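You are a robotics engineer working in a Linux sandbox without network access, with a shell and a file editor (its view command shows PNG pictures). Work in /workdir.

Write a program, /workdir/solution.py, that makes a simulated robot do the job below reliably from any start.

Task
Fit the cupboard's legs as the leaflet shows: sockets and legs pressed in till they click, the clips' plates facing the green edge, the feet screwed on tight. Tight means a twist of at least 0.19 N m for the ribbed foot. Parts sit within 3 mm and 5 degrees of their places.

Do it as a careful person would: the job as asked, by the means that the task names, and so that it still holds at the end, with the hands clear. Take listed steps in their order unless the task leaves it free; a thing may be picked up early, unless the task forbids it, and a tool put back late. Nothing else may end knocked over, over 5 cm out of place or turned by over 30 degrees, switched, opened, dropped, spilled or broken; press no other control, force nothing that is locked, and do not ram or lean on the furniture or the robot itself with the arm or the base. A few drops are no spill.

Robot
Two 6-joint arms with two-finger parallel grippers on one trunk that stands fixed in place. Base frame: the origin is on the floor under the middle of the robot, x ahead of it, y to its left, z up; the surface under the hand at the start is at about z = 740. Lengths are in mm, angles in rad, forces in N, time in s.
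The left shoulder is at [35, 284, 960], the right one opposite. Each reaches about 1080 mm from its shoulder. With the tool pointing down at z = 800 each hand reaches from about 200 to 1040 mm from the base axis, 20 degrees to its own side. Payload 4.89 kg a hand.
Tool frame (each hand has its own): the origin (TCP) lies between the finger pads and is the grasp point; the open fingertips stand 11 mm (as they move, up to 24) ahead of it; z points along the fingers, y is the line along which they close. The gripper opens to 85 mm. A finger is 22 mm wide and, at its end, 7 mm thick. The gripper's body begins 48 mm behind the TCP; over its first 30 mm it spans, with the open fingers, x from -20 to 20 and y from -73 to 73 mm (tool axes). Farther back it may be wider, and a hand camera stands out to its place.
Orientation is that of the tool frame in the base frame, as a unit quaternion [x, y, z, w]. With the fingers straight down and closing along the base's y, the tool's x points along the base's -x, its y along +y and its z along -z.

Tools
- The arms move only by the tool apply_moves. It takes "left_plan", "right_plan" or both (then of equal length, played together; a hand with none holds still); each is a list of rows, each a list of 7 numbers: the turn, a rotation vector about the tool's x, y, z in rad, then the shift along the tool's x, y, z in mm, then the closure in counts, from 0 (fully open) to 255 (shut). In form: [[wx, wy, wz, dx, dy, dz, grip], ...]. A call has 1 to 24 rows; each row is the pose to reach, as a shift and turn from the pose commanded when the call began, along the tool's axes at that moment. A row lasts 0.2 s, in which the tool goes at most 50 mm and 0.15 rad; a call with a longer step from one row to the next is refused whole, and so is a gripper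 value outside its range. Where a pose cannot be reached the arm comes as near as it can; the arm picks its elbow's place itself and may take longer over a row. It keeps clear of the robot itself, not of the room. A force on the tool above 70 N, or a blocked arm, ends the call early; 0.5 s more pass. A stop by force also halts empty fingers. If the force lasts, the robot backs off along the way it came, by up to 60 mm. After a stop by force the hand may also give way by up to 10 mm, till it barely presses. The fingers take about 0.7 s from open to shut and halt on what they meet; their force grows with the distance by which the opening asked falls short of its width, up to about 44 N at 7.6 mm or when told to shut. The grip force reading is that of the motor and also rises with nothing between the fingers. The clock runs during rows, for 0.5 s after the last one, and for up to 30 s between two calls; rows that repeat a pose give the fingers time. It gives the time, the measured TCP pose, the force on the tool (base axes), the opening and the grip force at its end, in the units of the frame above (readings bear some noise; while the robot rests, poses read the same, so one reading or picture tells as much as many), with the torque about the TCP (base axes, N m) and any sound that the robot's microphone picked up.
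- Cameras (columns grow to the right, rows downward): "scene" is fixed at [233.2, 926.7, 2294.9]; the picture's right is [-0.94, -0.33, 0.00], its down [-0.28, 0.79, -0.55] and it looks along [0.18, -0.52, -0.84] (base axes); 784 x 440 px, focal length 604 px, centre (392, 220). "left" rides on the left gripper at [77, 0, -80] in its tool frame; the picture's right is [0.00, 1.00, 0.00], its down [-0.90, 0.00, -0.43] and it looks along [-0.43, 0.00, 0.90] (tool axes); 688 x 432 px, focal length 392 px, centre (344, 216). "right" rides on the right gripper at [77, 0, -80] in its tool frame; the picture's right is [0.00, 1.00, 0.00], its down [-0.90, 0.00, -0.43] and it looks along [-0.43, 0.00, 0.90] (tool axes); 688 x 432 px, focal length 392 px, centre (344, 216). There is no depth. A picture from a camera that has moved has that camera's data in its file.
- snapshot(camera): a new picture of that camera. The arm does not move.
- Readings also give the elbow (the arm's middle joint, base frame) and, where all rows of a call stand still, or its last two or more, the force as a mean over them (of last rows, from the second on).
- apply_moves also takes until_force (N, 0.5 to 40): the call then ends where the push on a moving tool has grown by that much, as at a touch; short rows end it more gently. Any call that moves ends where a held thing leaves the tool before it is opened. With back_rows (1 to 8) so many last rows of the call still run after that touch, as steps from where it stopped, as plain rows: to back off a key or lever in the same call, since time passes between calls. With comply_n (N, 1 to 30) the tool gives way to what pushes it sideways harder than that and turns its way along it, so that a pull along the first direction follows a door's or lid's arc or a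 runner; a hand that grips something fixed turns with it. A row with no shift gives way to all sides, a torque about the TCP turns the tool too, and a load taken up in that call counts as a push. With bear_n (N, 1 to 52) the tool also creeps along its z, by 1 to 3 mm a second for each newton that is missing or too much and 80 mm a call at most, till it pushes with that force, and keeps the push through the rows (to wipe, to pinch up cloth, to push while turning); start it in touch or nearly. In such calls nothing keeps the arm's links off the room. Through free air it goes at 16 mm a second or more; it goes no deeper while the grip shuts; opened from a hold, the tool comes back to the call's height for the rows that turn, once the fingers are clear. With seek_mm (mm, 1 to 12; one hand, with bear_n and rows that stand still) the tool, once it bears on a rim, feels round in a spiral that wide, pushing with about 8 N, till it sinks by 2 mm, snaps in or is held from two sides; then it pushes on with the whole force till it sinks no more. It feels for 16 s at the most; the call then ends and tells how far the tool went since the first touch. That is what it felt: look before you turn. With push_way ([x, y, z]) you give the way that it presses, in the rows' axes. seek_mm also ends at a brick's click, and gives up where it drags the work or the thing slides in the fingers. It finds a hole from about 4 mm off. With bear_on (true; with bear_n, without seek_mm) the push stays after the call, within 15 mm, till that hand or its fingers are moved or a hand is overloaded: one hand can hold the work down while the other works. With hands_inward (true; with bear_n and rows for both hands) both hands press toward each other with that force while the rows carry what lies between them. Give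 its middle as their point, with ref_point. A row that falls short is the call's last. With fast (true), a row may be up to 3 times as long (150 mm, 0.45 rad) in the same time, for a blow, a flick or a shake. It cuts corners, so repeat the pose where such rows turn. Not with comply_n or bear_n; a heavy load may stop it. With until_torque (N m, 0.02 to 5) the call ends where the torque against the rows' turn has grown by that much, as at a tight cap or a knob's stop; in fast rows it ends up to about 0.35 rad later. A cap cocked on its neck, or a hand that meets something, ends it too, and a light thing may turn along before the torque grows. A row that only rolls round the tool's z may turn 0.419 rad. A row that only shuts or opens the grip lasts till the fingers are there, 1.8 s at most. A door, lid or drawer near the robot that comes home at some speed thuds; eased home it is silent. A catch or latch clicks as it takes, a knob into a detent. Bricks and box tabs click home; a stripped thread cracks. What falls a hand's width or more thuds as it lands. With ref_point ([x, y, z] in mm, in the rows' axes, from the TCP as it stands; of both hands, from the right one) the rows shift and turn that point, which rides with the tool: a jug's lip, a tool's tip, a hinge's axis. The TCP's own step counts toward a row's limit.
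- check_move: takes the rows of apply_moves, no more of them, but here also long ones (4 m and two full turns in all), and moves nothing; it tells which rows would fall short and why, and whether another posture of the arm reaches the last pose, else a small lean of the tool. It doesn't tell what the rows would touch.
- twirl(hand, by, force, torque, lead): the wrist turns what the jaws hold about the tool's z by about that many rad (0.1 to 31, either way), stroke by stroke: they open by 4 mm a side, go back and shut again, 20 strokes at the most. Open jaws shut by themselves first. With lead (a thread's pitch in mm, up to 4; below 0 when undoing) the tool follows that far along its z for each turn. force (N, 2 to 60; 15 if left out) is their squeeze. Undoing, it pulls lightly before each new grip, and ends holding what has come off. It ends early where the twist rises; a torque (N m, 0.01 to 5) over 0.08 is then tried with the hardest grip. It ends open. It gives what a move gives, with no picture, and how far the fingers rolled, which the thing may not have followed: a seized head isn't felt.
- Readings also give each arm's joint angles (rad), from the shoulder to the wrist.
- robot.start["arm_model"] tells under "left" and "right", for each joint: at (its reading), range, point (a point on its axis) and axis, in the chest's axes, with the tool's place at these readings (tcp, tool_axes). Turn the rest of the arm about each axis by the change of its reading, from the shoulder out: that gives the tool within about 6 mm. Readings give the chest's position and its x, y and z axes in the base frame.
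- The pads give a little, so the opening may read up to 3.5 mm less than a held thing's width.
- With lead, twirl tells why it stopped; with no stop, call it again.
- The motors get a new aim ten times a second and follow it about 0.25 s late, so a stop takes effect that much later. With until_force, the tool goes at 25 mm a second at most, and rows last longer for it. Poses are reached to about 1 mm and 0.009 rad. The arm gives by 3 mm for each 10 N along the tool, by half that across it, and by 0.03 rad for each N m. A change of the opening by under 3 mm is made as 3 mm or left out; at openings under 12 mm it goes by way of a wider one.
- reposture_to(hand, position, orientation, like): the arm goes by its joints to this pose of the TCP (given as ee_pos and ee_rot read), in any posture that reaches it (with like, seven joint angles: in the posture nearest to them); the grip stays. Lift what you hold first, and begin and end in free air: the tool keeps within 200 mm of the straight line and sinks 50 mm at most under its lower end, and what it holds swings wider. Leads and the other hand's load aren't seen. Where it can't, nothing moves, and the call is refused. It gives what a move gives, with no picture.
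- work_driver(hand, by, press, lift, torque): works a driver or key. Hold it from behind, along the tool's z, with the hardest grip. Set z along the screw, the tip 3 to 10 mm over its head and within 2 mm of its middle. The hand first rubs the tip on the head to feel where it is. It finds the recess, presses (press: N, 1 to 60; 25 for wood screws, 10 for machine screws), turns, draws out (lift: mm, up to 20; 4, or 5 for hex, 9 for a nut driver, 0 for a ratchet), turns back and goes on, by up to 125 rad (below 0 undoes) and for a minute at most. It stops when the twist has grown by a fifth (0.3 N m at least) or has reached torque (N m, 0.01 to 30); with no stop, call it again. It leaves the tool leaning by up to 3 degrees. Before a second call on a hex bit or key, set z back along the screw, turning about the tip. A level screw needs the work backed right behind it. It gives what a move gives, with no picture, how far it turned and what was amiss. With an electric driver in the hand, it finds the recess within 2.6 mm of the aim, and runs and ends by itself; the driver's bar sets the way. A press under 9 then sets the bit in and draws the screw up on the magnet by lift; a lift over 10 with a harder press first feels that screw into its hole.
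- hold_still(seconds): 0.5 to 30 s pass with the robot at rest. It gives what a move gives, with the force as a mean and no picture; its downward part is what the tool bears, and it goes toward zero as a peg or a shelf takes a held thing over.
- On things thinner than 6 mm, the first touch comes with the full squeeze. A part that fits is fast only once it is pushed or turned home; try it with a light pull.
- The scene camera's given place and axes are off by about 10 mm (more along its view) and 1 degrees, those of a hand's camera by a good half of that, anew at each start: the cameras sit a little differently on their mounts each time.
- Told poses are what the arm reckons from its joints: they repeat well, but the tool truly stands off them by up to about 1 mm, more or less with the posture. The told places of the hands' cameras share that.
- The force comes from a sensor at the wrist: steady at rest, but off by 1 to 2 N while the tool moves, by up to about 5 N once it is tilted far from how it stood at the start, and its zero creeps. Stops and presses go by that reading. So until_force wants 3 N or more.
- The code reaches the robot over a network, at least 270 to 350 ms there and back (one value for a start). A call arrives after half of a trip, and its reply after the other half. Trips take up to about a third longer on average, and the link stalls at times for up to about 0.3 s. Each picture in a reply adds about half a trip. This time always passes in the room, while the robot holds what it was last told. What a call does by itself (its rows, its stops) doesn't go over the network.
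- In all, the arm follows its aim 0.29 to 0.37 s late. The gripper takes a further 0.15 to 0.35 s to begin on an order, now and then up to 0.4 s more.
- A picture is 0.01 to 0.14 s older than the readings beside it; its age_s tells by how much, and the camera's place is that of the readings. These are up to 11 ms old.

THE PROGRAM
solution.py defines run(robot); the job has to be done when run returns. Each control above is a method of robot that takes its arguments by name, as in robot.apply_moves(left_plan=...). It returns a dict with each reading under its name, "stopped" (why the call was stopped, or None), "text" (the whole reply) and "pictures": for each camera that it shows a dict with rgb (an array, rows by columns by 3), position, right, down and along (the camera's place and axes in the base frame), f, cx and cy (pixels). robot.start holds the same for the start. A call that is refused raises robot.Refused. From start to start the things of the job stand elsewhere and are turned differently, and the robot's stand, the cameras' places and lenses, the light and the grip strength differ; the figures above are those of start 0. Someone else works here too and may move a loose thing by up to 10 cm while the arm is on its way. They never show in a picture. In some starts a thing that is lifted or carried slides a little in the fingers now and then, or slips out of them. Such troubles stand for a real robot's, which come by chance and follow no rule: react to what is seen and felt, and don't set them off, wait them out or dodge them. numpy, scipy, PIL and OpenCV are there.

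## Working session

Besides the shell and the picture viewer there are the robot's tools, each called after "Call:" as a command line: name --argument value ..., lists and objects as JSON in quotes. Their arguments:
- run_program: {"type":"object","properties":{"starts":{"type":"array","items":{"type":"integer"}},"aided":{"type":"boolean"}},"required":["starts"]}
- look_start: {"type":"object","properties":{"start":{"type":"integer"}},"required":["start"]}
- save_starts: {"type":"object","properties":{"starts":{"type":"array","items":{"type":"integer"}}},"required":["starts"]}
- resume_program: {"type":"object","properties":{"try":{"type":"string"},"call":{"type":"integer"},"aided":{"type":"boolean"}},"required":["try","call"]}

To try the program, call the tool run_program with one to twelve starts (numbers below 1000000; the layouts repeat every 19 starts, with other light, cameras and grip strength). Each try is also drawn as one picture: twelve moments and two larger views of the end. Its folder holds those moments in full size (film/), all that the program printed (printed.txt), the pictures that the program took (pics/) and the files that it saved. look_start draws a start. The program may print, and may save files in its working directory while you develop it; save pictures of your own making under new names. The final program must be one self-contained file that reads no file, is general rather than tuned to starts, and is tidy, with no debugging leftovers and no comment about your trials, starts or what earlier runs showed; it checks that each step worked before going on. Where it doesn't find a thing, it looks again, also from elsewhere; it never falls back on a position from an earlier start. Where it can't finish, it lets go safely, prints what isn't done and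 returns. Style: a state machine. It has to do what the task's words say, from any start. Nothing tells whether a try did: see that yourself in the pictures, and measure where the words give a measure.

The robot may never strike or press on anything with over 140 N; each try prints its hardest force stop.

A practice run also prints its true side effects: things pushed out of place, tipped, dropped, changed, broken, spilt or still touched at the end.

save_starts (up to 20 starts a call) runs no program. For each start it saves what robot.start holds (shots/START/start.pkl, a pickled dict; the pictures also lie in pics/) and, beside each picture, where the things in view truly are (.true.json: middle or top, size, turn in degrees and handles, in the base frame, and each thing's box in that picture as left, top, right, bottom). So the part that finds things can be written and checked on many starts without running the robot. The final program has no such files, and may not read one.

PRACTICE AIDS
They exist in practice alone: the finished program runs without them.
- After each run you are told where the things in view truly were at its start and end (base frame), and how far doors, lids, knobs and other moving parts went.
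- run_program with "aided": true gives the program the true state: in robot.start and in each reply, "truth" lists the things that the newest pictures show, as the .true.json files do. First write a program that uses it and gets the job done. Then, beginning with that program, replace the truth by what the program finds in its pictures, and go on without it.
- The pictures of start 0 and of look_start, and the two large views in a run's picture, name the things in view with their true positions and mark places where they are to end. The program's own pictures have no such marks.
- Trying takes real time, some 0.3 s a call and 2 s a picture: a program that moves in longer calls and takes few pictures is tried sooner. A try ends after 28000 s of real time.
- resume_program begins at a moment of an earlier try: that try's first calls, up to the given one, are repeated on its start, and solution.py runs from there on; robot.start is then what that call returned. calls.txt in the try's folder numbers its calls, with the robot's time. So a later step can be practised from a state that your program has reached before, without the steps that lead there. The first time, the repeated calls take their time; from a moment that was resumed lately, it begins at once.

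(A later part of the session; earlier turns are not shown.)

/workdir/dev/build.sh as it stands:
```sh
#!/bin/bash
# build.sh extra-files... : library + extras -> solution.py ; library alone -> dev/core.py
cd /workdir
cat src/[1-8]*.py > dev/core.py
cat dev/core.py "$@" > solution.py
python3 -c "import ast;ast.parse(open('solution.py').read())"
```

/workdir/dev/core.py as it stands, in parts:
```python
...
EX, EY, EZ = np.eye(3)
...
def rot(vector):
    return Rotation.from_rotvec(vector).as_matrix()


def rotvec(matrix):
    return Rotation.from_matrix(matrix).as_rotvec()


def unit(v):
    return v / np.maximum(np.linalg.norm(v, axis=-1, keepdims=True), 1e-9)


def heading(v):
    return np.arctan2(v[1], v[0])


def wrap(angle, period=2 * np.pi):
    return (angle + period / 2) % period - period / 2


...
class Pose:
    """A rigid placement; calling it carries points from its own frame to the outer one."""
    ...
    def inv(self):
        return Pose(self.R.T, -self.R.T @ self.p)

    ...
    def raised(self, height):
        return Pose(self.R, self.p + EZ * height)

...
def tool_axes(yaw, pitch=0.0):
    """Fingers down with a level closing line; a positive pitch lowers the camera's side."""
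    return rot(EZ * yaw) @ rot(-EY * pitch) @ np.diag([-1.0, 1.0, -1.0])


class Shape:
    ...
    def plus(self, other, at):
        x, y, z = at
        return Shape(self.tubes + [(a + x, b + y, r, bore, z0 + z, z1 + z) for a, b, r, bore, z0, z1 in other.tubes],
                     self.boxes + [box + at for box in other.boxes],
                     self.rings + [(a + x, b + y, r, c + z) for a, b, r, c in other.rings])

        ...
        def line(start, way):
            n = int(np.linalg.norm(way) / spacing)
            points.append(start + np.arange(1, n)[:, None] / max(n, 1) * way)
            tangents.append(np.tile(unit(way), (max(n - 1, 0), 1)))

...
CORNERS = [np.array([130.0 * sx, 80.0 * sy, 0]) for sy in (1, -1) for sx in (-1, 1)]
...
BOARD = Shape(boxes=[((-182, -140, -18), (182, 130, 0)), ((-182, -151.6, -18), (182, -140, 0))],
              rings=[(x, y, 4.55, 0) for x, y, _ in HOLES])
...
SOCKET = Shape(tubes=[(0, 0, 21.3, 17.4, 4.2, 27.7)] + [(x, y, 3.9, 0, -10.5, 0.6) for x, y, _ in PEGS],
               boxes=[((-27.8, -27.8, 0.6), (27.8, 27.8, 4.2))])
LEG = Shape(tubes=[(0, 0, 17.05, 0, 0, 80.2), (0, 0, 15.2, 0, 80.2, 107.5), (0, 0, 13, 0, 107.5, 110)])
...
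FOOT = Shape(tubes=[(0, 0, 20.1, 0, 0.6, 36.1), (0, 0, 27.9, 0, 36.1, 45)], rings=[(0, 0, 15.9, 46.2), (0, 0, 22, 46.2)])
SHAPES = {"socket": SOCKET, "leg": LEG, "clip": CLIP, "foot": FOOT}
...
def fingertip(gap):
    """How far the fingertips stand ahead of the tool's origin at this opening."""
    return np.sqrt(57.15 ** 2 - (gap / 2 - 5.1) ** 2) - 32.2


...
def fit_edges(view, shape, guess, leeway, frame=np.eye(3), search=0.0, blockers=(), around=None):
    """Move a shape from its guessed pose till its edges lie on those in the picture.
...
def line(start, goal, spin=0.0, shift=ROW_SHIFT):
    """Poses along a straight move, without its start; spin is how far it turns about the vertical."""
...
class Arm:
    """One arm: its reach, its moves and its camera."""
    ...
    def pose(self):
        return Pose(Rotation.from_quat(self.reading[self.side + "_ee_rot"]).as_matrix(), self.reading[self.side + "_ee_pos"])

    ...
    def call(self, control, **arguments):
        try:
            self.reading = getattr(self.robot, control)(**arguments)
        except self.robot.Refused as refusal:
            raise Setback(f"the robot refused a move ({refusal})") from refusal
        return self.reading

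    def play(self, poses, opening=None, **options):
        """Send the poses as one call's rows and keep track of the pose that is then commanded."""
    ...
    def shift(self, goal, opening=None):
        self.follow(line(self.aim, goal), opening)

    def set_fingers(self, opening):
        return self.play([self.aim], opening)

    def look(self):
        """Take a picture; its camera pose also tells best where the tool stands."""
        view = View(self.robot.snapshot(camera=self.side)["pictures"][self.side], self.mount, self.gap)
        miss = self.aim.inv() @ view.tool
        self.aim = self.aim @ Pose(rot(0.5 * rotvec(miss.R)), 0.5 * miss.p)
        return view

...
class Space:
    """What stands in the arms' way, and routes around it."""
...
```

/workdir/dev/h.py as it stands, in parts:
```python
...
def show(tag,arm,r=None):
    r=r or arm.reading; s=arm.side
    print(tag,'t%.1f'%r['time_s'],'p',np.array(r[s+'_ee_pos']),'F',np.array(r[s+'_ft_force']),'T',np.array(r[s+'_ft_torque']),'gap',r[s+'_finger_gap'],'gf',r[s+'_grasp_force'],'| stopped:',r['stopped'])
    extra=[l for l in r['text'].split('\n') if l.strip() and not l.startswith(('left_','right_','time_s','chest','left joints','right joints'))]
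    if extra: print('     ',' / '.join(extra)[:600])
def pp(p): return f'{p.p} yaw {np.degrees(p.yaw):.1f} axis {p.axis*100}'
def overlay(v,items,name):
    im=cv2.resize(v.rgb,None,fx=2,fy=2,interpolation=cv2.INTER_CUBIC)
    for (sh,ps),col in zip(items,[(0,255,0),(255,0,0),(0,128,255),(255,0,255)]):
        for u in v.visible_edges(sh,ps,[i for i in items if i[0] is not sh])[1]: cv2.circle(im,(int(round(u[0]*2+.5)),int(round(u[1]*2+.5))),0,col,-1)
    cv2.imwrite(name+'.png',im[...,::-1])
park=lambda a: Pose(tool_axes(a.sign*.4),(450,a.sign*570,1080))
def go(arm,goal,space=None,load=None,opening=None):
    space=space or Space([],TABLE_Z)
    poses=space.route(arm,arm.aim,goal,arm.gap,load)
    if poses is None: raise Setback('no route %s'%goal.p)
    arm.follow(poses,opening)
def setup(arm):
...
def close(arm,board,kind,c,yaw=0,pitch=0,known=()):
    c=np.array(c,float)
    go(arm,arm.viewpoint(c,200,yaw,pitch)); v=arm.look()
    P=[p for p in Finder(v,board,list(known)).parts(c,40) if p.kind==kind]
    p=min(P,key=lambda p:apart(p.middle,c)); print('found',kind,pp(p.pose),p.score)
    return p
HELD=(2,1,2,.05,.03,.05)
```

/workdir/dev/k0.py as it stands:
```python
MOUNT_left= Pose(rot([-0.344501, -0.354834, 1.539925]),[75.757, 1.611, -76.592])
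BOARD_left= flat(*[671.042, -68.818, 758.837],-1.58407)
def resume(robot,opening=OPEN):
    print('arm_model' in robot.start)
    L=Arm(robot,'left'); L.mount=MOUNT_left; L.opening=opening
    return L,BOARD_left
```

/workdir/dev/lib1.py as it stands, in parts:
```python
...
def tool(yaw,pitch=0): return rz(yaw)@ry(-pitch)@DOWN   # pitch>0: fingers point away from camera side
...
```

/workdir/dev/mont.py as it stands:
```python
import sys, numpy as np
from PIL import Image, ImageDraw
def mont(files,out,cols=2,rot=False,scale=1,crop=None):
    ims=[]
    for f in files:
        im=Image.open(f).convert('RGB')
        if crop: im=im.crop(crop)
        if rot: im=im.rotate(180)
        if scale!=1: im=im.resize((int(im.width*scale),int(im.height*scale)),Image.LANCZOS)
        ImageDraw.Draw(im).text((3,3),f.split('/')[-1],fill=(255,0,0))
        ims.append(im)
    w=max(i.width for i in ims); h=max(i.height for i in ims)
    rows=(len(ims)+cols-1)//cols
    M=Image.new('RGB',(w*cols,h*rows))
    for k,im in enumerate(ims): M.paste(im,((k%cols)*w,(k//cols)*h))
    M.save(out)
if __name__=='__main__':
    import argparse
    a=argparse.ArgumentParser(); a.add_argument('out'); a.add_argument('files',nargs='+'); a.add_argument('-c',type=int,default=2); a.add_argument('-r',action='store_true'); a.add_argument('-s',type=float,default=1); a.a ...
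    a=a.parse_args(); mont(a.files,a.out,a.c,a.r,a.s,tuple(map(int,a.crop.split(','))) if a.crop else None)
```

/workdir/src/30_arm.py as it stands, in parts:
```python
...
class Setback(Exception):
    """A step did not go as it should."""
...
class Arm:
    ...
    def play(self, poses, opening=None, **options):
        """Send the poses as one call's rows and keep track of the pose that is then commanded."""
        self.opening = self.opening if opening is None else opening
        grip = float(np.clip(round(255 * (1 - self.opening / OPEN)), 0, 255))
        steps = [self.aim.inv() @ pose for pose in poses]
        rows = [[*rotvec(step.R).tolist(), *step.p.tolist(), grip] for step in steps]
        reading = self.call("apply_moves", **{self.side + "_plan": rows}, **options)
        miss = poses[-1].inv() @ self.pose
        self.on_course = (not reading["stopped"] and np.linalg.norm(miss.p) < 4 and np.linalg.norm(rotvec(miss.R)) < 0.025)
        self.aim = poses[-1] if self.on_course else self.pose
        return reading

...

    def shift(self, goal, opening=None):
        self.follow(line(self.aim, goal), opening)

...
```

Call:
resume_program --try "008_start0" --call 35 --aided true

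```text
start 0: the program crashed; ended at 66 s after 1 calls; force stops 0; side effects: unit base is still touched; picture: runs/009_start0/film.png
truly, at the start (base frame, mm): cupboard base middle [661.0, -69.0, 749.0], turned -91.0 degrees; orange plinth clip middle [780.0, 359.0, 750.0], turned -92.0 degrees; orange plinth clip middle [682.0, -528.0, 750.0], turned 177.0 degrees; leg socket middle [732.0, 207.0, 759.0], turned 70.0 degrees; grey leg middle [625.0, 175.0, 757.0], turned -27.0 degrees; ribbed foot middle [543.0, 376.0, 763.0], turned 40.0 degrees; leg socket middle [451.0, -130.0, 759.0], turned 21.0 degrees; grey leg middle [563.0, -351.0, 757.0], turned -6.0 degrees; ribbed foot middle [457.0, -252.0, 763.0], turned -30.0 degrees; leg socket middle [455.0, 114.0, 759.0], turned 51.0 degrees; grey leg middle [823.0, 196.0, 757.0], turned -114.0 degrees; ribbed foot middle [581.0, 263.0, 763.0], turned -53.0 degrees; leg socket middle [517.0, -483.0, 759.0], turned -136.0 degrees; grey leg middle [851.0, -322.0, 757.0], turned -7.0 degrees; ribbed foot middle [782.0, -438.0, 763.0], turned 130.0 degrees
truly, at the end (base frame, mm): cupboard base middle [664.0, -60.0, 749.0], turned -90.0 degrees; orange plinth clip middle [780.0, 359.0, 750.0], turned -92.0 degrees; orange plinth clip middle [682.0, -528.0, 750.0], turned 177.0 degrees; leg socket middle [733.0, 201.0, 759.0], turned 51.0 degrees; grey leg middle [625.0, 175.0, 757.0], turned -27.0 degrees; ribbed foot middle [543.0, 376.0, 763.0], turned 40.0 degrees; grey leg middle [563.0, -351.0, 757.0], turned -6.0 degrees; ribbed foot middle [457.0, -252.0, 763.0], turned -30.0 degrees; leg socket middle [455.0, 114.0, 759.0], turned 51.0 degrees; grey leg middle [823.0,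 196.0, 757.0], turned -114.0 degrees; ribbed foot middle [581.0, 263.0, 763.0], turned -53.0 degrees; leg socket middle [517.0, -483.0, 759.0], turned -136.0 degrees; grey leg middle [851.0, -322.0, 757.0], turned -7.0 degrees; ribbed foot middle [782.0, -438.0, 763.0], turned 130.0 degrees; leaflet middle [1005.0, -48.0, 873.0], turned -96.0 degrees
True
Traceback (most recent call last):
  File "solution.py", line 853, in run
    L.shift(L.aim.raised(6)); show('pull',L)
    ~~~~~~~^^^^^^^^^^^^^^^^^
  File "solution.py", line 749, in shift
    self.follow(line(self.aim, goal), opening)
    ~~~~~~~~~~~^^^^^^^^^^^^^^^^^^^^^^^^^^^^^^^
  File "solution.py", line 746, in follow
    raise Setback(f"the {self.side} arm did not get where it was sent ({reading['stopped']})")
<run_path>.Setback: the left arm did not get where it was sent (None)
```

```bash
cd /workdir && d=$(ls -d runs/* | tail -1); echo $d; head -14 $d/printed.txt | cut -c1-250
```

```text
runs/009_start0
True
Traceback (most recent call last):
  File "solution.py", line 853, in run
    L.shift(L.aim.raised(6)); show('pull',L)
    ~~~~~~~^^^^^^^^^^^^^^^^^
  File "solution.py", line 749, in shift
    self.follow(line(self.aim, goal), opening)
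    ~~~~~~~~~~~^^^^^^^^^^^^^^^^^^^^^^^^^^^^^^^
  File "solution.py", line 746, in follow
    raise Setback(f"the {self.side} arm did not get where it was sent ({reading['stopped']})")
```

```bash
cd /workdir && cat > dev/exp5.py <<'EOF'
def pick(L,board,kind,c,grasp,opening,known):
    for attempt in range(3):
        L.set_fingers(85)
        part=close(L,board,kind,c,known=known); c=part.middle
        G=grasp(part)
        go(L,G.raised(70),opening=opening)
        L.play(line(L.aim,G,shift=15))
        L.set_fingers(0); show('grip',L)
        held=L.aim.inv()@part.pose
        L.play(line(L.aim,G.raised(100)))
        if L.on_course: break
        show('LOST',L)
    v=L.look()
    f=fit_edges(v,part.shape,v.tool@held,HELD,v.tool.R,search=3); h2=v.tool.inv()@f.pose
    print('held',pp(held),'\n ->',pp(h2),f.score); overlay(v,[(part.shape,f.pose)],kind+'_held')
    return h2
def aim(L,kind,held,board,asm,corner,target,up):
    sh=SHAPES[kind]
    T=target(held,board@Pose(p=corner))
    go(L,T.raised(up),Space([(asm,board)],740)); v=L.look()
    f=fit_edges(v,sh,v.tool@held,HELD,v.tool.R,search=2); held=v.tool.inv()@f.pose
    b=fit_edges(v,asm,board,(2,2,.2,.0005,.0005,.003),search=2,blockers=[(sh,f.pose)],around=(board(corner),120))
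    print('held',pp(held),f.score,'\nboard',b.score, 'seat shift',b.pose(corner)-board(corner)); overlay(v,[(sh,f.pose),(asm,b.pose)],kind+'_over')
    return held,b.pose,target(held,b.pose@Pose(p=corner))
def upright(z,yaw,pitch):
    def target(held,seat):
        t=tool_axes(yaw,pitch); w=np.cross(t@held.axis,EZ); R=rot(unit(w)*np.arcsin(np.linalg.norm(w)))@t
        return Pose(R,seat.p+EZ*z-R@held.p)
    return target
def run(robot):
    L,R=arms=[Arm(robot,s) for s in ('left','right')]
    go(R,park(R))
    board=setup(L); corner=CORNERS[0]
    def st(tag): show(tag,L); print('   height',L.pose.p-T.p)
    # socket
    held=pick(L,board,'socket',(732,207,759),lambda p:Pose(tool_axes(wrap(p.pose.yaw,np.pi/2)),p.pose(EZ*(5.7+fingertip(40)))),66,[])
    def target(held,seat):
        return min([seat@Pose(rot(EZ*k*np.pi/2))@held.inv() for k in range(4)],key=lambda T:abs(wrap(heading(T.R[:,1])-np.pi/2)))
    held,board,T=aim(L,'socket',held,board,BOARD,corner,target,55)
    L.shift(T.raised(16))
    L.play(line(L.aim,T.raised(-3),shift=3),until_force=8); st('touch')
    L.play([L.aim]*5,bear_n=30); st('bear30')
    L.set_fingers(70); L.shift(L.aim.raised(80))
    asm=BOARD.plus(SOCKET,corner)
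    # leg
    held=pick(L,board,'leg',(625,175,757),lambda p:Pose(tool_axes(heading(p.pose.axis),-np.pi/4),p.pose(EZ*58))@Pose(p=EZ*(10-fingertip(34))),55,[(asm,board)])
    held,board,T=aim(L,'leg',held,board,asm,corner,upright(4.2,0,np.pi/4),70)
    L.shift(T.raised(29)); v=L.look(); print('tool miss',(T.raised(29).p-v.tool.p))
    overlay(v,[(LEG,v.tool@held),(asm,board)],'leg_above')
    L.play(line(L.aim,T.raised(-3),shift=3),until_force=8); st('touch')
    way=(L.aim.R.T@-EZ).tolist()
    L.play([L.aim]*5,bear_n=30,push_way=way); st('bear30')
    L.play([L.aim]*5,bear_n=50,push_way=way); st('bear50')
    L.look()
    L.set_fingers(60); L.shift(L.aim@Pose(p=-EZ*70)); L.shift(L.aim.raised(50))
    asm=asm.plus(LEG,corner+EZ*4.2)
    v=L.look(); overlay(v,[(asm,board)],'leg_done')
    # foot
    held=pick(L,board,'foot',(581,263,763),lambda p:Pose(tool_axes(0),p.pose(EZ*(28+fingertip(56)))),78,[(asm,board)])
    held,board,T=aim(L,'foot',held,board,asm,corner,upright(114.2,0,0),60)
    L.shift(T.raised(6)); v=L.look(); print('tool miss',(T.raised(6).p-v.tool.p))
    L.play(line(L.aim,T.raised(-35),shift=3),until_force=5); st('touch'); L.look()
    for i in range(4):
        L.call('twirl',hand='left',by=20,lead=3,torque=.3,force=15); L.aim=L.pose; st('twirl'); v=L.look()
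        f=fit_edges(v,FOOT,board@Pose(p=corner+EZ*((v.tool@held).p[2]-board.p[2])),(1,1,5,.01,.01,.01),search=6); print('foot at',f.pose.p-board(corner),f.score)
EOF
bash dev/build.sh dev/h.py dev/exp5.py
```

```text
(no output)
```

Call:
run_program --starts '[19]' --aided true

```text
start 19: the program crashed; ended at 50 s after 26 calls; force stops 0; side effects: none; picture: runs/010_start19/film.png
truly, at the start (base frame, mm): cupboard base middle [661.0, -69.0, 749.0], turned -91.0 degrees; orange plinth clip middle [780.0, 359.0, 750.0], turned -92.0 degrees; orange plinth clip middle [682.0, -528.0, 750.0], turned 177.0 degrees; leg socket middle [732.0, 207.0, 759.0], turned 70.0 degrees; grey leg middle [625.0, 175.0, 757.0], turned -27.0 degrees; ribbed foot middle [543.0, 376.0, 763.0], turned 40.0 degrees; leg socket middle [451.0, -130.0, 759.0], turned 21.0 degrees; grey leg middle [563.0, -351.0, 757.0], turned -6.0 degrees; leg socket middle [455.0, 114.0, 759.0], turned 51.0 degrees; grey leg middle [823.0, 196.0, 757.0], turned -114.0 degrees; ribbed foot middle [581.0, 263.0, 763.0], turned -53.0 degrees; leg socket middle [517.0, -483.0, 759.0], turned -136.0 degrees; grey leg middle [851.0, -322.0, 757.0], turned -7.0 degrees; ribbed foot middle [782.0, -438.0, 763.0], turned 130.0 degrees; leaflet middle [1005.0, -48.0, 873.0], turned -96.0 degrees
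truly, at the end (base frame, mm): cupboard base middle [661.0, -69.0, 749.0], turned -91.0 degrees; orange plinth clip middle [780.0, 359.0, 750.0], turned -92.0 degrees; orange plinth clip middle [682.0, -528.0, 750.0], turned 177.0 degrees; leg socket middle [754.0, 59.0, 767.0], turned 89.0 degrees; grey leg middle [625.0, 175.0, 757.0], turned -27.0 degrees; ribbed foot middle [543.0, 376.0, 763.0], turned 40.0 degrees; leg socket middle [451.0, -130.0, 759.0], turned 21.0 degrees; grey leg middle [563.0, -351.0, 757.0], turned -6.0 degrees; ribbed foot middle [457.0, -252.0, 763.0], turned -30.0 degrees; leg socket middle [455.0, 114.0, 759.0], turned 51.0 degrees; grey leg middle [823.0, 196.0, 757.0], turned -114.0 degrees; ribbed foot middle [581.0, 263.0, 763.0], turned -53.0 degrees; leg socket middle [517.0, -483.0, 759.0], turned -136.0 degrees; grey leg middle [851.0, -322.0, 757.0], turned -7.0 degrees; ribbed foot middle [782.0, -438.0, 763.0], turned 130.0 degrees; leaflet middle [1005.0, -48.0, 873.0], turned -96.0 degrees
MOUNT_left= Pose(rot([-0.347386, -0.353014, 1.545473]),[75.898, 5.224, -74.947])
BOARD_left= flat(*[673.969, -69.443, 758.551],-1.58690)
found socket [733.88 207.08 751.67] yaw 70.1 axis [  0.     0.01 100.  ] 1.6120714284339042
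grip t35.6 p [732.7 206.2 779.3] F [ 0.5 -0.1  0.6] T [0.03 0.06 0.02] gap 42.8 gf 47.4 | stopped: None
held [-0.   -0.   28.67] yaw 90.0 axis [   0.      0.01 -100.  ] 
 -> [-0.51 -0.01 29.16] yaw 89.8 axis [  1.14  -0.46 -99.99] 0.5759162303664922
held [-0.56 -0.03 29.19] yaw 90.0 axis [  1.4   -0.27 -99.99] 0.5968586387434555 
board 1.0 seat shift [-0.03  0.12  0.03]
touch t44.1 p [755.4  59.2 791.6] F [ 0.1 -0.2 -0.1] T [-0.06 -0.02  0.01] gap 42.8 gf 47.3 | stopped: stopped in row 7 (left hand): the force on the tool changed by as much as was asked; the commanded pose now lies on the row's line, as far along as the tool got
      stopped in row 7 (left hand): the force on the tool changed by as much as was asked; the commanded pose now lies on the row's line, as far along as the tool got
   height [-0.47 -0.28  3.82]
bear30 t46.1 p [754.9  59.4 786.1] F [-3.4  3.7 24.7] T [ 0.07  0.19 -0.05] gap 42.8 gf 47.4 | stopped: None
      heard: snap
   height [-0.97 -0.08 -1.68]
Traceback (most recent call last):
  File "solution.py", line 885, in run
    L.set_fingers(70); L.shift(L.aim.raised(80))
                       ~~~~~~~^^^^^^^^^^^^^^^^^^
  File "solution.py", line 749, in shift
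    self.follow(line(self.aim, goal), opening)
    ~~~~~~~~~~~^^^^^^^^^^^^^^^^^^^^^^^^^^^^^^^
  File "solution.py", line 746, in follow
    raise Setback(f"the {self.side} arm did not get where it was sent ({reading['stopped']})")
<run_path>.Setback: the left arm did not get where it was sent (None)
```

```bash
cd /workdir && d=$(ls -d runs/* | tail -1); echo $d; cat $d/printed.txt | cut -c1-420
```

```text
runs/010_start19
MOUNT_left= Pose(rot([-0.347386, -0.353014, 1.545473]),[75.898, 5.224, -74.947])
BOARD_left= flat(*[673.969, -69.443, 758.551],-1.58690)
found socket [733.88 207.08 751.67] yaw 70.1 axis [  0.     0.01 100.  ] 1.6120714284339042
grip t35.6 p [732.7 206.2 779.3] F [ 0.5 -0.1  0.6] T [0.03 0.06 0.02] gap 42.8 gf 47.4 | stopped: None
held [-0.   -0.   28.67] yaw 90.0 axis [   0.      0.01 -100.  ] 
 -> [-0.51 -0.01 29.16] yaw 89.8 axis [  1.14  -0.46 -99.99] 0.5759162303664922
held [-0.56 -0.03 29.19] yaw 90.0 axis [  1.4   -0.27 -99.99] 0.5968586387434555 
board 1.0 seat shift [-0.03  0.12  0.03]
touch t44.1 p [755.4  59.2 791.6] F [ 0.1 -0.2 -0.1] T [-0.06 -0.02  0.01] gap 42.8 gf 47.3 | stopped: stopped in row 7 (left hand): the force on the tool changed by as much as was asked; the commanded pose now lies on the row's line, as far along as the tool got
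      stopped in row 7 (left hand): the force on the tool changed by as much as was asked; the commanded pose now lies on the row's line, as far along as the tool got
   height [-0.47 -0.28  3.82]
bear30 t46.1 p [754.9  59.4 786.1] F [-3.4  3.7 24.7] T [ 0.07  0.19 -0.05] gap 42.8 gf 47.4 | stopped: None
      heard: snap
   height [-0.97 -0.08 -1.68]
Traceback (most recent call last):
  File "solution.py", line 885, in run
    L.set_fingers(70); L.shift(L.aim.raised(80))
                       ~~~~~~~^^^^^^^^^^^^^^^^^^
  File "solution.py", line 749, in shift
    self.follow(line(self.aim, goal), opening)
    ~~~~~~~~~~~^^^^^^^^^^^^^^^^^^^^^^^^^^^^^^^
  File "solution.py", line 746, in follow
    raise Setback(f"the {self.side} arm did not get where it was sent ({reading['stopped']})")
<run_path>.Setback: the left arm did not get where it was sent (None)
```

```bash
cd /workdir && python3 - <<'EOF'
s=open('src/30_arm.py').read()
a=s.index("        miss = poses[-1].inv() @ self.pose"); b=s.index("    def shift(self")
s=s[:a]+'''        self.aim = self.pose if reading["stopped"] else poses[-1]
        return reading

    def follow(self, poses, opening=None, exact=True):
        """Go through free air along the poses. After a contact the start is not known exactly."""
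        for first in range(0, len(poses), 24):
            stopped = self.play(poses[first:first + 24], opening)["stopped"]
            miss = self.aim.inv() @ self.pose
            astray = np.linalg.norm(miss.p) > 4 or np.linalg.norm(rotvec(miss.R)) > 0.025
            if astray or not exact:
                self.aim = self.pose
            if stopped or astray and exact:
                raise Setback(f"the {self.side} arm did not get where it was sent ({stopped})")

'''+s[b:]
s=s.replace('''    def shift(self, goal, opening=None):
        self.follow(line(self.aim, goal), opening)''','''    def shift(self, goal, opening=None, exact=True):
        self.follow(line(self.aim, goal), opening, exact)''')
open('src/30_arm.py','w').write(s)
s=open('dev/exp5.py').read()
s=s.replace("""        L.play(line(L.aim,G.raised(100)))
        if L.on_course: break""","""        if not L.play(line(L.aim,G.raised(100)))['stopped']: break""")
s=s.replace("""    L.set_fingers(70); L.shift(L.aim.raised(80))""","""    L.play([L.aim]*5); st('still')
    for i in range(4): L.play([L.aim.raised(3)]*3); st('up3')
    L.set_fingers(70); L.shift(L.aim.raised(80),exact=False)""")
s=s.replace("""    L.set_fingers(60); L.shift(L.aim@Pose(p=-EZ*70))""","""    for i in range(4): L.play([L.aim.raised(3)]*3); st('up3')
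    L.set_fingers(60); L.shift(L.aim@Pose(p=-EZ*70),exact=False)""")
open('dev/exp5.py','w').write(s)
s=open('dev/h.py').read()
s=s.replace("'| stopped:',r['stopped'])","'|')").replace("print(tag,'t%.1f'%r['time_s'],'p',np.array(r[s+'_ee_pos']),","print(tag,'t%.1f'%r['time_s'],")
open('dev/h.py','w').write(s)
EOF
bash dev/build.sh dev/h.py dev/exp5.py
```

```text
(no output)
```

Call:
run_program --starts '[19]' --aided true

```text
start 19: the program ran to its end; ended at 243 s after 77 calls; force stops 0; side effects: none; picture: runs/011_start19/film.png
truly, at the start (base frame, mm): cupboard base middle [661.0, -69.0, 749.0], turned -91.0 degrees; orange plinth clip middle [780.0, 359.0, 750.0], turned -92.0 degrees; orange plinth clip middle [682.0, -528.0, 750.0], turned 177.0 degrees; leg socket middle [732.0, 207.0, 759.0], turned 70.0 degrees; grey leg middle [625.0, 175.0, 757.0], turned -27.0 degrees; ribbed foot middle [543.0, 376.0, 763.0], turned 40.0 degrees; leg socket middle [451.0, -130.0, 759.0], turned 21.0 degrees; grey leg middle [563.0, -351.0, 757.0], turned -6.0 degrees; leg socket middle [455.0, 114.0, 759.0], turned 51.0 degrees; grey leg middle [823.0, 196.0, 757.0], turned -114.0 degrees; ribbed foot middle [581.0, 263.0, 763.0], turned -53.0 degrees; leg socket middle [517.0, -483.0, 759.0], turned -136.0 degrees; grey leg middle [851.0, -322.0, 757.0], turned -7.0 degrees; ribbed foot middle [782.0, -438.0, 763.0], turned 130.0 degrees; leaflet middle [1005.0, -48.0, 873.0], turned -96.0 degrees
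truly, at the end (base frame, mm): cupboard base middle [653.0, -63.0, 749.0], turned -96.0 degrees; orange plinth clip middle [780.0, 359.0, 750.0], turned -92.0 degrees; orange plinth clip middle [682.0, -528.0, 750.0], turned 177.0 degrees; leg socket middle [757.0, 57.0, 767.0], turned 84.0 degrees; grey leg middle [756.0, 58.0, 819.0], turned 175.0 degrees; ribbed foot middle [543.0, 376.0, 763.0], turned 40.0 degrees; leg socket middle [451.0, -130.0, 759.0], turned 21.0 degrees; grey leg middle [563.0, -351.0, 757.0], turned -6.0 degrees; ribbed foot middle [457.0, -252.0, 763.0], turned -30.0 degrees; leg socket middle [455.0, 114.0, 759.0], turned 51.0 degrees; grey leg middle [823.0, 196.0, 757.0], turned -114.0 degrees; ribbed foot middle [756.0, 59.0, 868.0], turned -56.0 degrees; leg socket middle [517.0, -483.0, 759.0], turned -136.0 degrees; grey leg middle [851.0, -322.0, 757.0], turned -7.0 degrees; ribbed foot middle [782.0, -438.0, 763.0], turned 130.0 degrees; leaflet middle [1005.0, -48.0, 873.0], turned -96.0 degrees
ft hand): the force on the tool changed by as much as was asked; the commanded pose now lies on the row's line, as far along as the tool got
   height [-0.1  -0.01  1.23]
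bear30 t83.7 F [-3.1  1.  28.8] T [ 0.23 -0.16  0.07] gap 34.0 gf 47.6 |
   height [-0.5  -0.41  0.83]
bear50 t85.8 F [-3.7  2.7 41.6] T [ 0.3  -0.46  0.09] gap 34.0 gf 47.7 |
      heard: snap
   height [-0.4  -0.51 -4.37]
up3 t87.8 F [-1.7  0.7 36.7] T [ 0.27 -0.55  0.1 ] gap 34.0 gf 47.9 |
   height [-0.4  -0.51 -4.37]
up3 t89.5 F [-1.   0.1 31. ] T [ 0.24 -0.61  0.1 ] gap 34.0 gf 47.3 |
   height [-0.3  -0.51 -4.37]
up3 t91.1 F [-0.5 -0.4 25.7] T [ 0.23 -0.61  0.1 ] gap 34.0 gf 47.8 |
   height [-0.3  -0.51 -4.27]
up3 t92.8 F [ 0.2 -0.7 20.1] T [ 0.19 -0.56  0.09] gap 34.0 gf 48.3 |
   height [-0.2  -0.51 -4.27]
found foot [583.38 263.4  740.52] yaw 0.0 axis [ -0.02  -0.   100.  ] 1.8651250931951735
grip t110.8 F [0.  0.3 0.9] T [-0.05 -0.03  0.01] gap 55.2 gf 47.8 |
held [-0.01  0.   48.16] yaw 180.0 axis [   0.02   -0.   -100.  ] 
 -> [ 0.17  0.12 48.58] yaw 180.0 axis [   0.36   -0.28 -100.  ] 0.9554455445544554
held [ 0.22  0.11 48.56] yaw 180.0 axis [   0.29   -0.27 -100.  ] 0.9356435643564357 
board 0.8778947368421053 seat shift [-0.77 -0.21  0.03]
tool miss [-0.3  -0.2  -0.35]
touch t121.8 F [-0.7 -0.2  1.6] T [ 0.01 -0.1   0.  ] gap 55.2 gf 47.0 |
      stopped in row 11 (left hand): the force on the tool changed by as much as was asked; the commanded pose now lies on the row's line, as far along as the tool got
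   height [ -0.69   0.05 -20.25]
twirl t191.3 F [-0.2 -0.1  0.1] T [ 0.01 -0.03  0.  ] gap 67.6 gf 0.1 |
      fingers rolled: 18.675 / strokes: 7
   height [ -1.19   0.65 -26.65]
foot at [-0.33  0.43 85.96] 0.918552036199095
twirl t214.2 F [0.2 0.6 0.7] T [-0.09  0.03  0.  ] gap 68.7 gf 0.0 |
      fingers rolled: 0.0 / strokes: 2 / stopped: the twist at the wrist rose to the torque asked for
   height [ -1.49   0.45 -25.65]
foot at [-0.23  0.51 86.14] 0.9144144144144144
twirl t228.3 F [0.1 0.1 0.1] T [-0.03  0.04  0.01] gap 68.5 gf 0.1 |
      fingers rolled: 0.0 / strokes: 2 / stopped: the twist at the wrist rose to the torque asked for
   height [ -1.59   0.35 -24.85]
foot at [ 0.87  0.24 86.24] 0.9414414414414415
twirl t242.3 F [-0.2  0.   0.4] T [-0.02 -0.01 -0.01] gap 67.6 gf 0.0 |
      fingers rolled: 0.0 / strokes: 2 / stopped: the twist at the wrist rose to the torque asked for
   height [ -0.89  -0.05 -24.15]
foot at [ 0.24 -0.49 92.  ] 0.34080717488789236
```

```bash
cd /workdir && d=$(ls -d runs/* | tail -1); echo $d; sed -n '10,60p' $d/printed.txt | cut -c1-300
```

```text
runs/011_start19
      stopped in row 7 (left hand): the force on the tool changed by as much as was asked; the commanded pose now lies on the row's line, as far along as the tool got
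   height [-0.54 -0.36  3.82]
bear30 t46.1 F [-5.7  5.1 26. ] T [ 0.16  0.21 -0.04] gap 42.8 gf 47.1 |
      heard: snap
   height [-0.84 -0.16 -1.68]
still t48.2 F [-5.7  4.9 26.3] T [ 0.19  0.22 -0.02] gap 42.8 gf 48.0 |
   height [-0.74 -0.16 -1.68]
up3 t49.8 F [-3.9  4.  20.6] T [0.27 0.28 0.01] gap 42.8 gf 47.8 |
   height [-0.74 -0.16 -1.68]
up3 t51.4 F [-1.7  3.3 13.8] T [ 0.16  0.1  -0.03] gap 42.8 gf 47.9 |
   height [-0.74 -0.16 -1.68]
up3 t53.0 F [-1.6  0.2  8.5] T [0.44 0.13 0.05] gap 42.8 gf 47.1 |
   height [-0.74 -0.16 -1.68]
up3 t54.6 F [ 0.1 -0.2  3. ] T [ 0.09  0.04 -0.05] gap 42.8 gf 47.9 |
   height [-0.74 -0.16 -1.68]
found leg [577.46 200.48 757.41] yaw 153.5 axis [ 88.91 -45.76  -0.02] 1.4606175229728566
grip t69.8 F [-2.9  1.2 -1. ] T [-0.06 -0.17  0.07] gap 34.0 gf 47.8 |
held [41.02  0.   54.7 ] yaw -180.0 axis [-70.72   0.   -70.7 ] 
 -> [40.25  0.   57.45] yaw -180.0 axis [-70.12  -0.03 -71.29] 0.9523809523809523
held [40.23  0.13 57.45] yaw -180.0 axis [-69.81  -0.71 -71.6 ] 0.8705882352941177 
board 0.7458563535911602 seat shift [0.5  0.29 0.08]
tool miss [-0.15  0.3   0.27]
touch t81.7 F [ 0.  -1.1  1.8] T [ 0.08 -0.09  0.08] gap 34.0 gf 47.0 |
      stopped in row 11 (left hand): the force on the tool changed by as much as was asked; the commanded pose now lies on the row's line, as far along as the tool got
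   height [-0.1  -0.01  1.23]
bear30 t83.7 F [-3.1  1.  28.8] T [ 0.23 -0.16  0.07] gap 34.0 gf 47.6 |
   height [-0.5  -0.41  0.83]
bear50 t85.8 F [-3.7  2.7 41.6] T [ 0.3  -0.46  0.09] gap 34.0 gf 47.7 |
      heard: snap
   height [-0.4  -0.51 -4.37]
up3 t87.8 F [-1.7  0.7 36.7] T [ 0.27 -0.55  0.1 ] gap 34.0 gf 47.9 |
   height [-0.4  -0.51 -4.37]
up3 t89.5 F [-1.   0.1 31. ] T [ 0.24 -0.61  0.1 ] gap 34.0 gf 47.3 |
   height [-0.3  -0.51 -4.37]
up3 t91.1 F [-0.5 -0.4 25.7] T [ 0.23 -0.61  0.1 ] gap 34.0 gf 47.8 |
   height [-0.3  -0.51 -4.27]
up3 t92.8 F [ 0.2 -0.7 20.1] T [ 0.19 -0.56  0.09] gap 34.0 gf 48.3 |
   height [-0.2  -0.51 -4.27]
found foot [583.38 263.4  740.52] yaw 0.0 axis [ -0.02  -0.   100.  ] 1.8651250931951735
grip t110.8 F [0.  0.3 0.9] T [-0.05 -0.03  0.01] gap 55.2 gf 47.8 |
held [-0.01  0.   48.16] yaw 180.0 axis [   0.02   -0.   -100.  ] 
 -> [ 0.17  0.12 48.58] yaw 180.0 axis [   0.36   -0.28 -100.  ] 0.9554455445544554
held [ 0.22  0.11 48.56] yaw 180.0 axis [   0.29   -0.27 -100.  ] 0.9356435643564357 
board 0.8778947368421053 seat shift [-0.77 -0.21  0.03]
tool miss [-0.3  -0.2  -0.35]
touch t121.8 F [-0.7 -0.2  1.6] T [ 0.01 -0.1   0.  ] gap 55.2 gf 47.0 |
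      stopped in row 11 (left hand): the force on the tool changed by as much as was asked; the commanded pose now lies on the row's line, as far along as the tool got
   height [ -0.69   0.05 -20.25]
twirl t191.3 F [-0.2 -0.1  0.1] T [ 0.01 -0.03  0.  ] gap 67.6 gf 0.1 |
      fingers rolled: 18.675 / strokes: 7
   height [ -1.19   0.65 -26.65]
```

```bash
cd /workdir && d=runs/011_start19; ls $d $d/pics | tr '\n' ' '; tail -28 $d/calls.txt | tr '\n' ';'; python3 dev/mont.py tmp/m.png $d/leg_held.png $d/leg_above.png $d/leg_done.png $d/foot_over.png -c 2 -s 0.6
```

```text
runs/011_start19: calls.txt film film.png foot_held.png foot_over.png leg_above.png leg_done.png leg_held.png leg_over.png pics printed.txt socket_held.png socket_over.png solution.py  runs/011_start19/pics: 000_left.json 000_left.png 000_right.json 000_right.png 000_scene.json 000_scene.png 004_left.json 004_left.png 006_left.json 006_left.png 009_left.json 009_left.png 012_left.json 012_left.png 014_left.json 014_left.png 019_left.json 019_left.png 025_left.json 025_left.png 027_left.json 027_left.png 044_left.json 044_left.png 051_left.json 051_left.png 053_left.json 053_left.png 056_left.json 056_left.png 061_left.json 061_left.png 071_left.json 071_left.png 075_left.json 075_left.png 082_left.json 082_left.png 084_left.json 084_left.png 086_left.json 086_left.png 089_left.json 089_left.png 092_left.json 092_left.png 095_left.json 095_left.png 098_left.json 098_left.png 101_left.json 101_left.png 50 91.1 s apply_moves;51 92.8 s apply_moves;52 95.4 s apply_moves;53 96.9 s apply_moves;54 98.4 s apply_moves;55 98.8 s snapshot;56 100.8 s apply_moves;57 103.5 s apply_moves;58 103.9 s snapshot;59 106.3 s apply_moves;60 108.3 s apply_moves;61 110.8 s apply_moves;62 112.6 s apply_moves;63 113.0 s snapshot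;64 116.2 s apply_moves;65 116.6 s snapshot;66 118.3 s apply_moves;67 118.6 s snapshot;68 121.8 s apply_moves;69 122.2 s snapshot;70 191.3 s twirl;71 191.8 s snapshot;72 214.2 s twirl;73 214.6 s snapshot;74 228.3 s twirl;75 228.6 s snapshot;76 242.3 s twirl;77 242.7 s snapshot;
```

View /workdir/tmp/m.png

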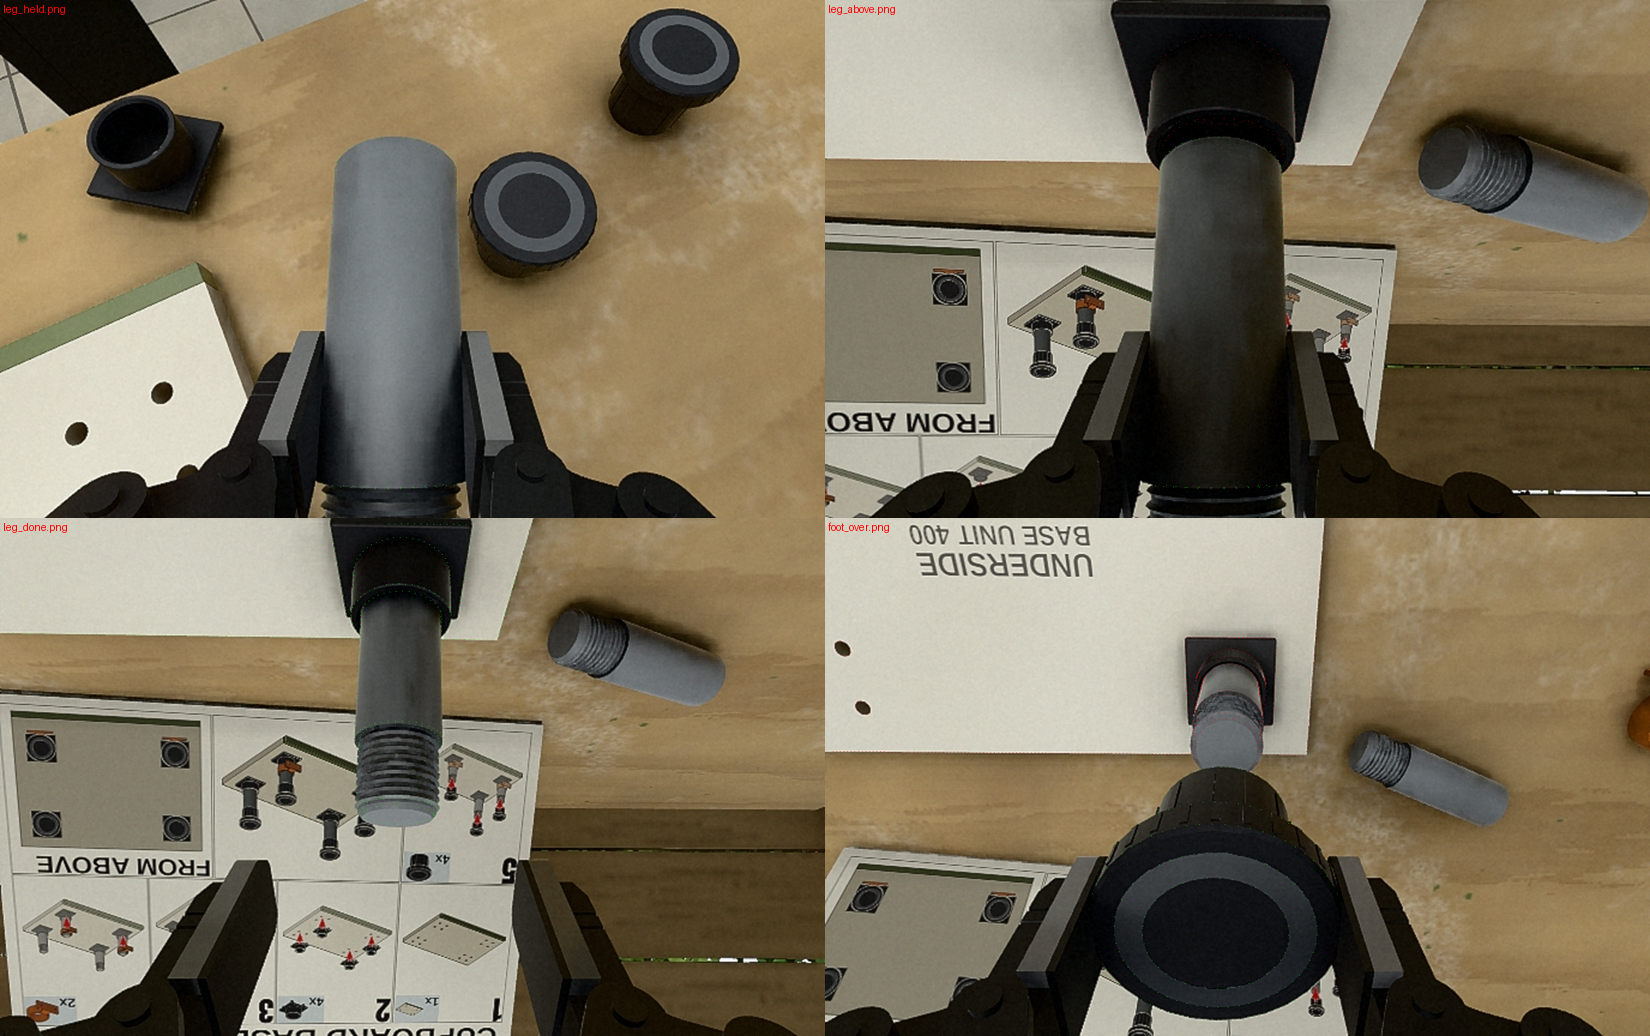

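```bash
cd /workdir && grep -E "^(MOUNT|BOARD)" runs/011_start19/printed.txt > dev/k19.py && tail -4 dev/k0.py | grep -v arm_model >> dev/k19.py && cat > dev/exp6.py <<'EOF'
def run(robot):
    L,board=resume(robot,0)
    print([t for t in robot.start['truth'] if 'foot' in t['name'] or 'leg' in t['name']][:3])
    def tw(**k):
        r=L.call('twirl',hand='left',lead=3,**k); L.aim=L.pose; L.opening=L.gap; show('twirl %s z %.1f'%(k,L.pose.p[2]),L); print('   joints',r['left_joint angles'][-1])
    tw(by=15,force=15,torque=.07)
    tw(by=8,force=15,torque=.07)
    print([k for k in L.reading if 'left' not in k and 'right' not in k])
    v=L.look(); print([(t['centre'],t['yaw']) for t in robot.snapshot(camera='left')['truth'] if 'base' in t['name']])
    L.set_fingers(0); show('grip',L); y0=L.pose.yaw
    for i in range(16):
        r=L.play([L.aim@Pose(rot(EZ*.025))]*4); print(i,'cmd %.3f'%(.025*(i+1)),'yaw %.3f'%wrap(y0-L.pose.yaw),'T',r['left_ft_torque'],'F',r['left_ft_force'],'heard' in r['text'])
        if abs(r['left_ft_torque'][2])>.7: break
    for i in range(3):
        r=L.play([L.aim@Pose(rot(-EZ*.02))]*4); print(i,'yaw %.3f'%wrap(y0-L.pose.yaw),'T',r['left_ft_torque'])
    print(r['text'])
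    L.set_fingers(80); L.shift(L.aim.raised(40),exact=False)
EOF
bash dev/build.sh dev/h.py dev/k19.py dev/exp6.py
```

```text
(no output)
```

Call:
resume_program --try "011_start19" --call 69 --aided true

```text
start 19: the program ran to its end; ended at 254 s after 26 calls; force stops 0; side effects: none; picture: runs/012_start19/film.png
truly, at the start (base frame, mm): cupboard base middle [661.0, -69.0, 749.0], turned -91.0 degrees; orange plinth clip middle [780.0, 359.0, 750.0], turned -92.0 degrees; orange plinth clip middle [682.0, -528.0, 750.0], turned 177.0 degrees; leg socket middle [732.0, 207.0, 759.0], turned 70.0 degrees; grey leg middle [625.0, 175.0, 757.0], turned -27.0 degrees; ribbed foot middle [543.0, 376.0, 763.0], turned 40.0 degrees; leg socket middle [451.0, -130.0, 759.0], turned 21.0 degrees; grey leg middle [563.0, -351.0, 757.0], turned -6.0 degrees; leg socket middle [455.0, 114.0, 759.0], turned 51.0 degrees; grey leg middle [823.0, 196.0, 757.0], turned -114.0 degrees; ribbed foot middle [581.0, 263.0, 763.0], turned -53.0 degrees; leg socket middle [517.0, -483.0, 759.0], turned -136.0 degrees; grey leg middle [851.0, -322.0, 757.0], turned -7.0 degrees; ribbed foot middle [782.0, -438.0, 763.0], turned 130.0 degrees; leaflet middle [1005.0, -48.0, 873.0], turned -96.0 degrees
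truly, at the end (base frame, mm): cupboard base middle [660.0, -68.0, 749.0], turned -91.0 degrees; orange plinth clip middle [780.0, 359.0, 750.0], turned -92.0 degrees; orange plinth clip middle [682.0, -528.0, 750.0], turned 177.0 degrees; leg socket middle [754.0, 59.0, 767.0], turned 89.0 degrees; grey leg middle [754.0, 60.0, 818.0], turned 179.0 degrees; ribbed foot middle [543.0, 376.0, 763.0], turned 40.0 degrees; leg socket middle [451.0, -130.0, 759.0], turned 21.0 degrees; grey leg middle [563.0, -351.0, 757.0], turned -6.0 degrees; ribbed foot middle [457.0, -252.0, 763.0], turned -30.0 degrees; leg socket middle [455.0, 114.0, 759.0], turned 51.0 degrees; grey leg middle [823.0, 196.0, 757.0], turned -114.0 degrees; ribbed foot middle [754.0, 60.0, 867.0], turned -52.0 degrees; leg socket middle [517.0, -483.0, 759.0], turned -136.0 degrees; grey leg middle [851.0, -322.0, 757.0], turned -7.0 degrees; ribbed foot middle [782.0, -438.0, 763.0], turned 130.0 degrees; leaflet middle [1005.0, -48.0, 873.0], turned -96.0 degrees
rce': 15, 'torque': 0.07} z 894.8 t212.5 F [-0.3  0.5  0.5] T [-0.08 -0.04  0.01] gap 68.0 gf 0.1 |
      fingers rolled: 2.653 / strokes: 3 / stopped: the twist at the wrist rose to the torque asked for
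   joints -1.436
['stopped', 'text', 'time_s', 'chest position', 'chest axes', 'fingers rolled', 'strokes', 'truth', 'pictures']
[([661.0, -69.0, 749.0], -91.0)]
grip t216.1 F [-0.3  0.3  0.7] T [-0.06 -0.03  0.01] gap 56.0 gf 47.6 |
0 cmd 0.025 yaw 0.021 T [-0.05, 0.0, 0.19] F [0.0, 0.2, 0.5] False
1 cmd 0.050 yaw 0.044 T [-0.08, -0.05, 0.21] F [-0.4, 0.4, 0.6] False
2 cmd 0.075 yaw 0.071 T [0.0, 0.0, 0.23] F [-0.2, -0.2, 0.6] False
3 cmd 0.100 yaw 0.090 T [-0.04, 0.0, 0.24] F [-0.2, 0.1, 0.5] False
4 cmd 0.125 yaw 0.118 T [-0.09, -0.04, 0.25] F [-0.3, 0.4, 0.2] False
5 cmd 0.150 yaw 0.140 T [-0.02, -0.03, 0.28] F [-0.2, -0.1, 0.3] False
6 cmd 0.175 yaw 0.165 T [0.05, -0.06, 0.28] F [-0.4, -0.5, 0.6] False
7 cmd 0.200 yaw 0.194 T [-0.01, -0.01, 0.3] F [-0.2, 0.0, 0.5] False
8 cmd 0.225 yaw 0.213 T [-0.08, -0.06, 0.32] F [-0.5, 0.4, 0.3] False
9 cmd 0.250 yaw 0.239 T [-0.03, 0.04, 0.32] F [0.2, 0.0, -0.2] False
10 cmd 0.275 yaw 0.265 T [-0.06, 0.0, 0.33] F [-0.1, 0.4, 0.2] False
11 cmd 0.300 yaw 0.289 T [-0.07, 0.0, 0.34] F [-0.2, 0.4, 0.5] False
12 cmd 0.325 yaw 0.316 T [0.12, -0.13, 0.34] F [0.0, 0.4, 0.0] False
13 cmd 0.350 yaw 0.341 T [-0.07, 0.02, 0.36] F [0.0, 0.3, 0.2] False
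14 cmd 0.375 yaw 0.355 T [0.0, -0.02, 0.7] F [-0.3, -0.3, -0.1] False
15 cmd 0.400 yaw 0.367 T [0.0, -0.07, 1.08] F [0.9, -1.1, 0.1] False
0 yaw 0.364 T [-0.03, -0.08, 0.67]
1 yaw 0.361 T [0.0, -0.04, 0.03]
2 yaw 0.354 T [0.01, -0.02, -0.35]
time_s: 250.9
left_ee_pos: [754.7, 60.1, 895.0]
left_ee_rot: [0.866, 0.499, -0.005, -0.004]
left_ft_force: [0.0, -0.1, 0.1]
left_mean force: [0.07, -0.23, 0.45]
left_ft_torque: [0.01, -0.02, -0.35]
left_finger_gap: 56.0
left_grasp_force: 47.5
left_joint angles: [0.305, 0.787, 0.0, 1.1, 1.874, 1.569, -1.791]
left_elbow: [345.0, 322.9, 1260.1]
right_ee_pos: [449.7, -569.6, 1079.7]
right_ee_rot: [0.198, 0.98, 0.001, -0.001]
right_ft_force: [-0.2, -0.2, -0.8]
right_mean force: [-0.24, -0.31, -0.86]
right_ft_torque: [0.04, -0.04, -0.03]
right_finger_gap: 85.3
right_grasp_force: 0.1
right_joint angles: [-0.695, -0.22, 0.0, 1.925, 1.703, 1.569, -0.295]
right_elbow: [-7.0, -355.2, 1375.0]
left joints allow a turn about the tool's z of: [1.222, -4.712]
chest position: [0.0, -0.1, 960.1]
chest axes: [[1.0, 0.0, 0.0], [0.0, 1.0, 0.0], [0.0, 0.0, 1.0]]
```

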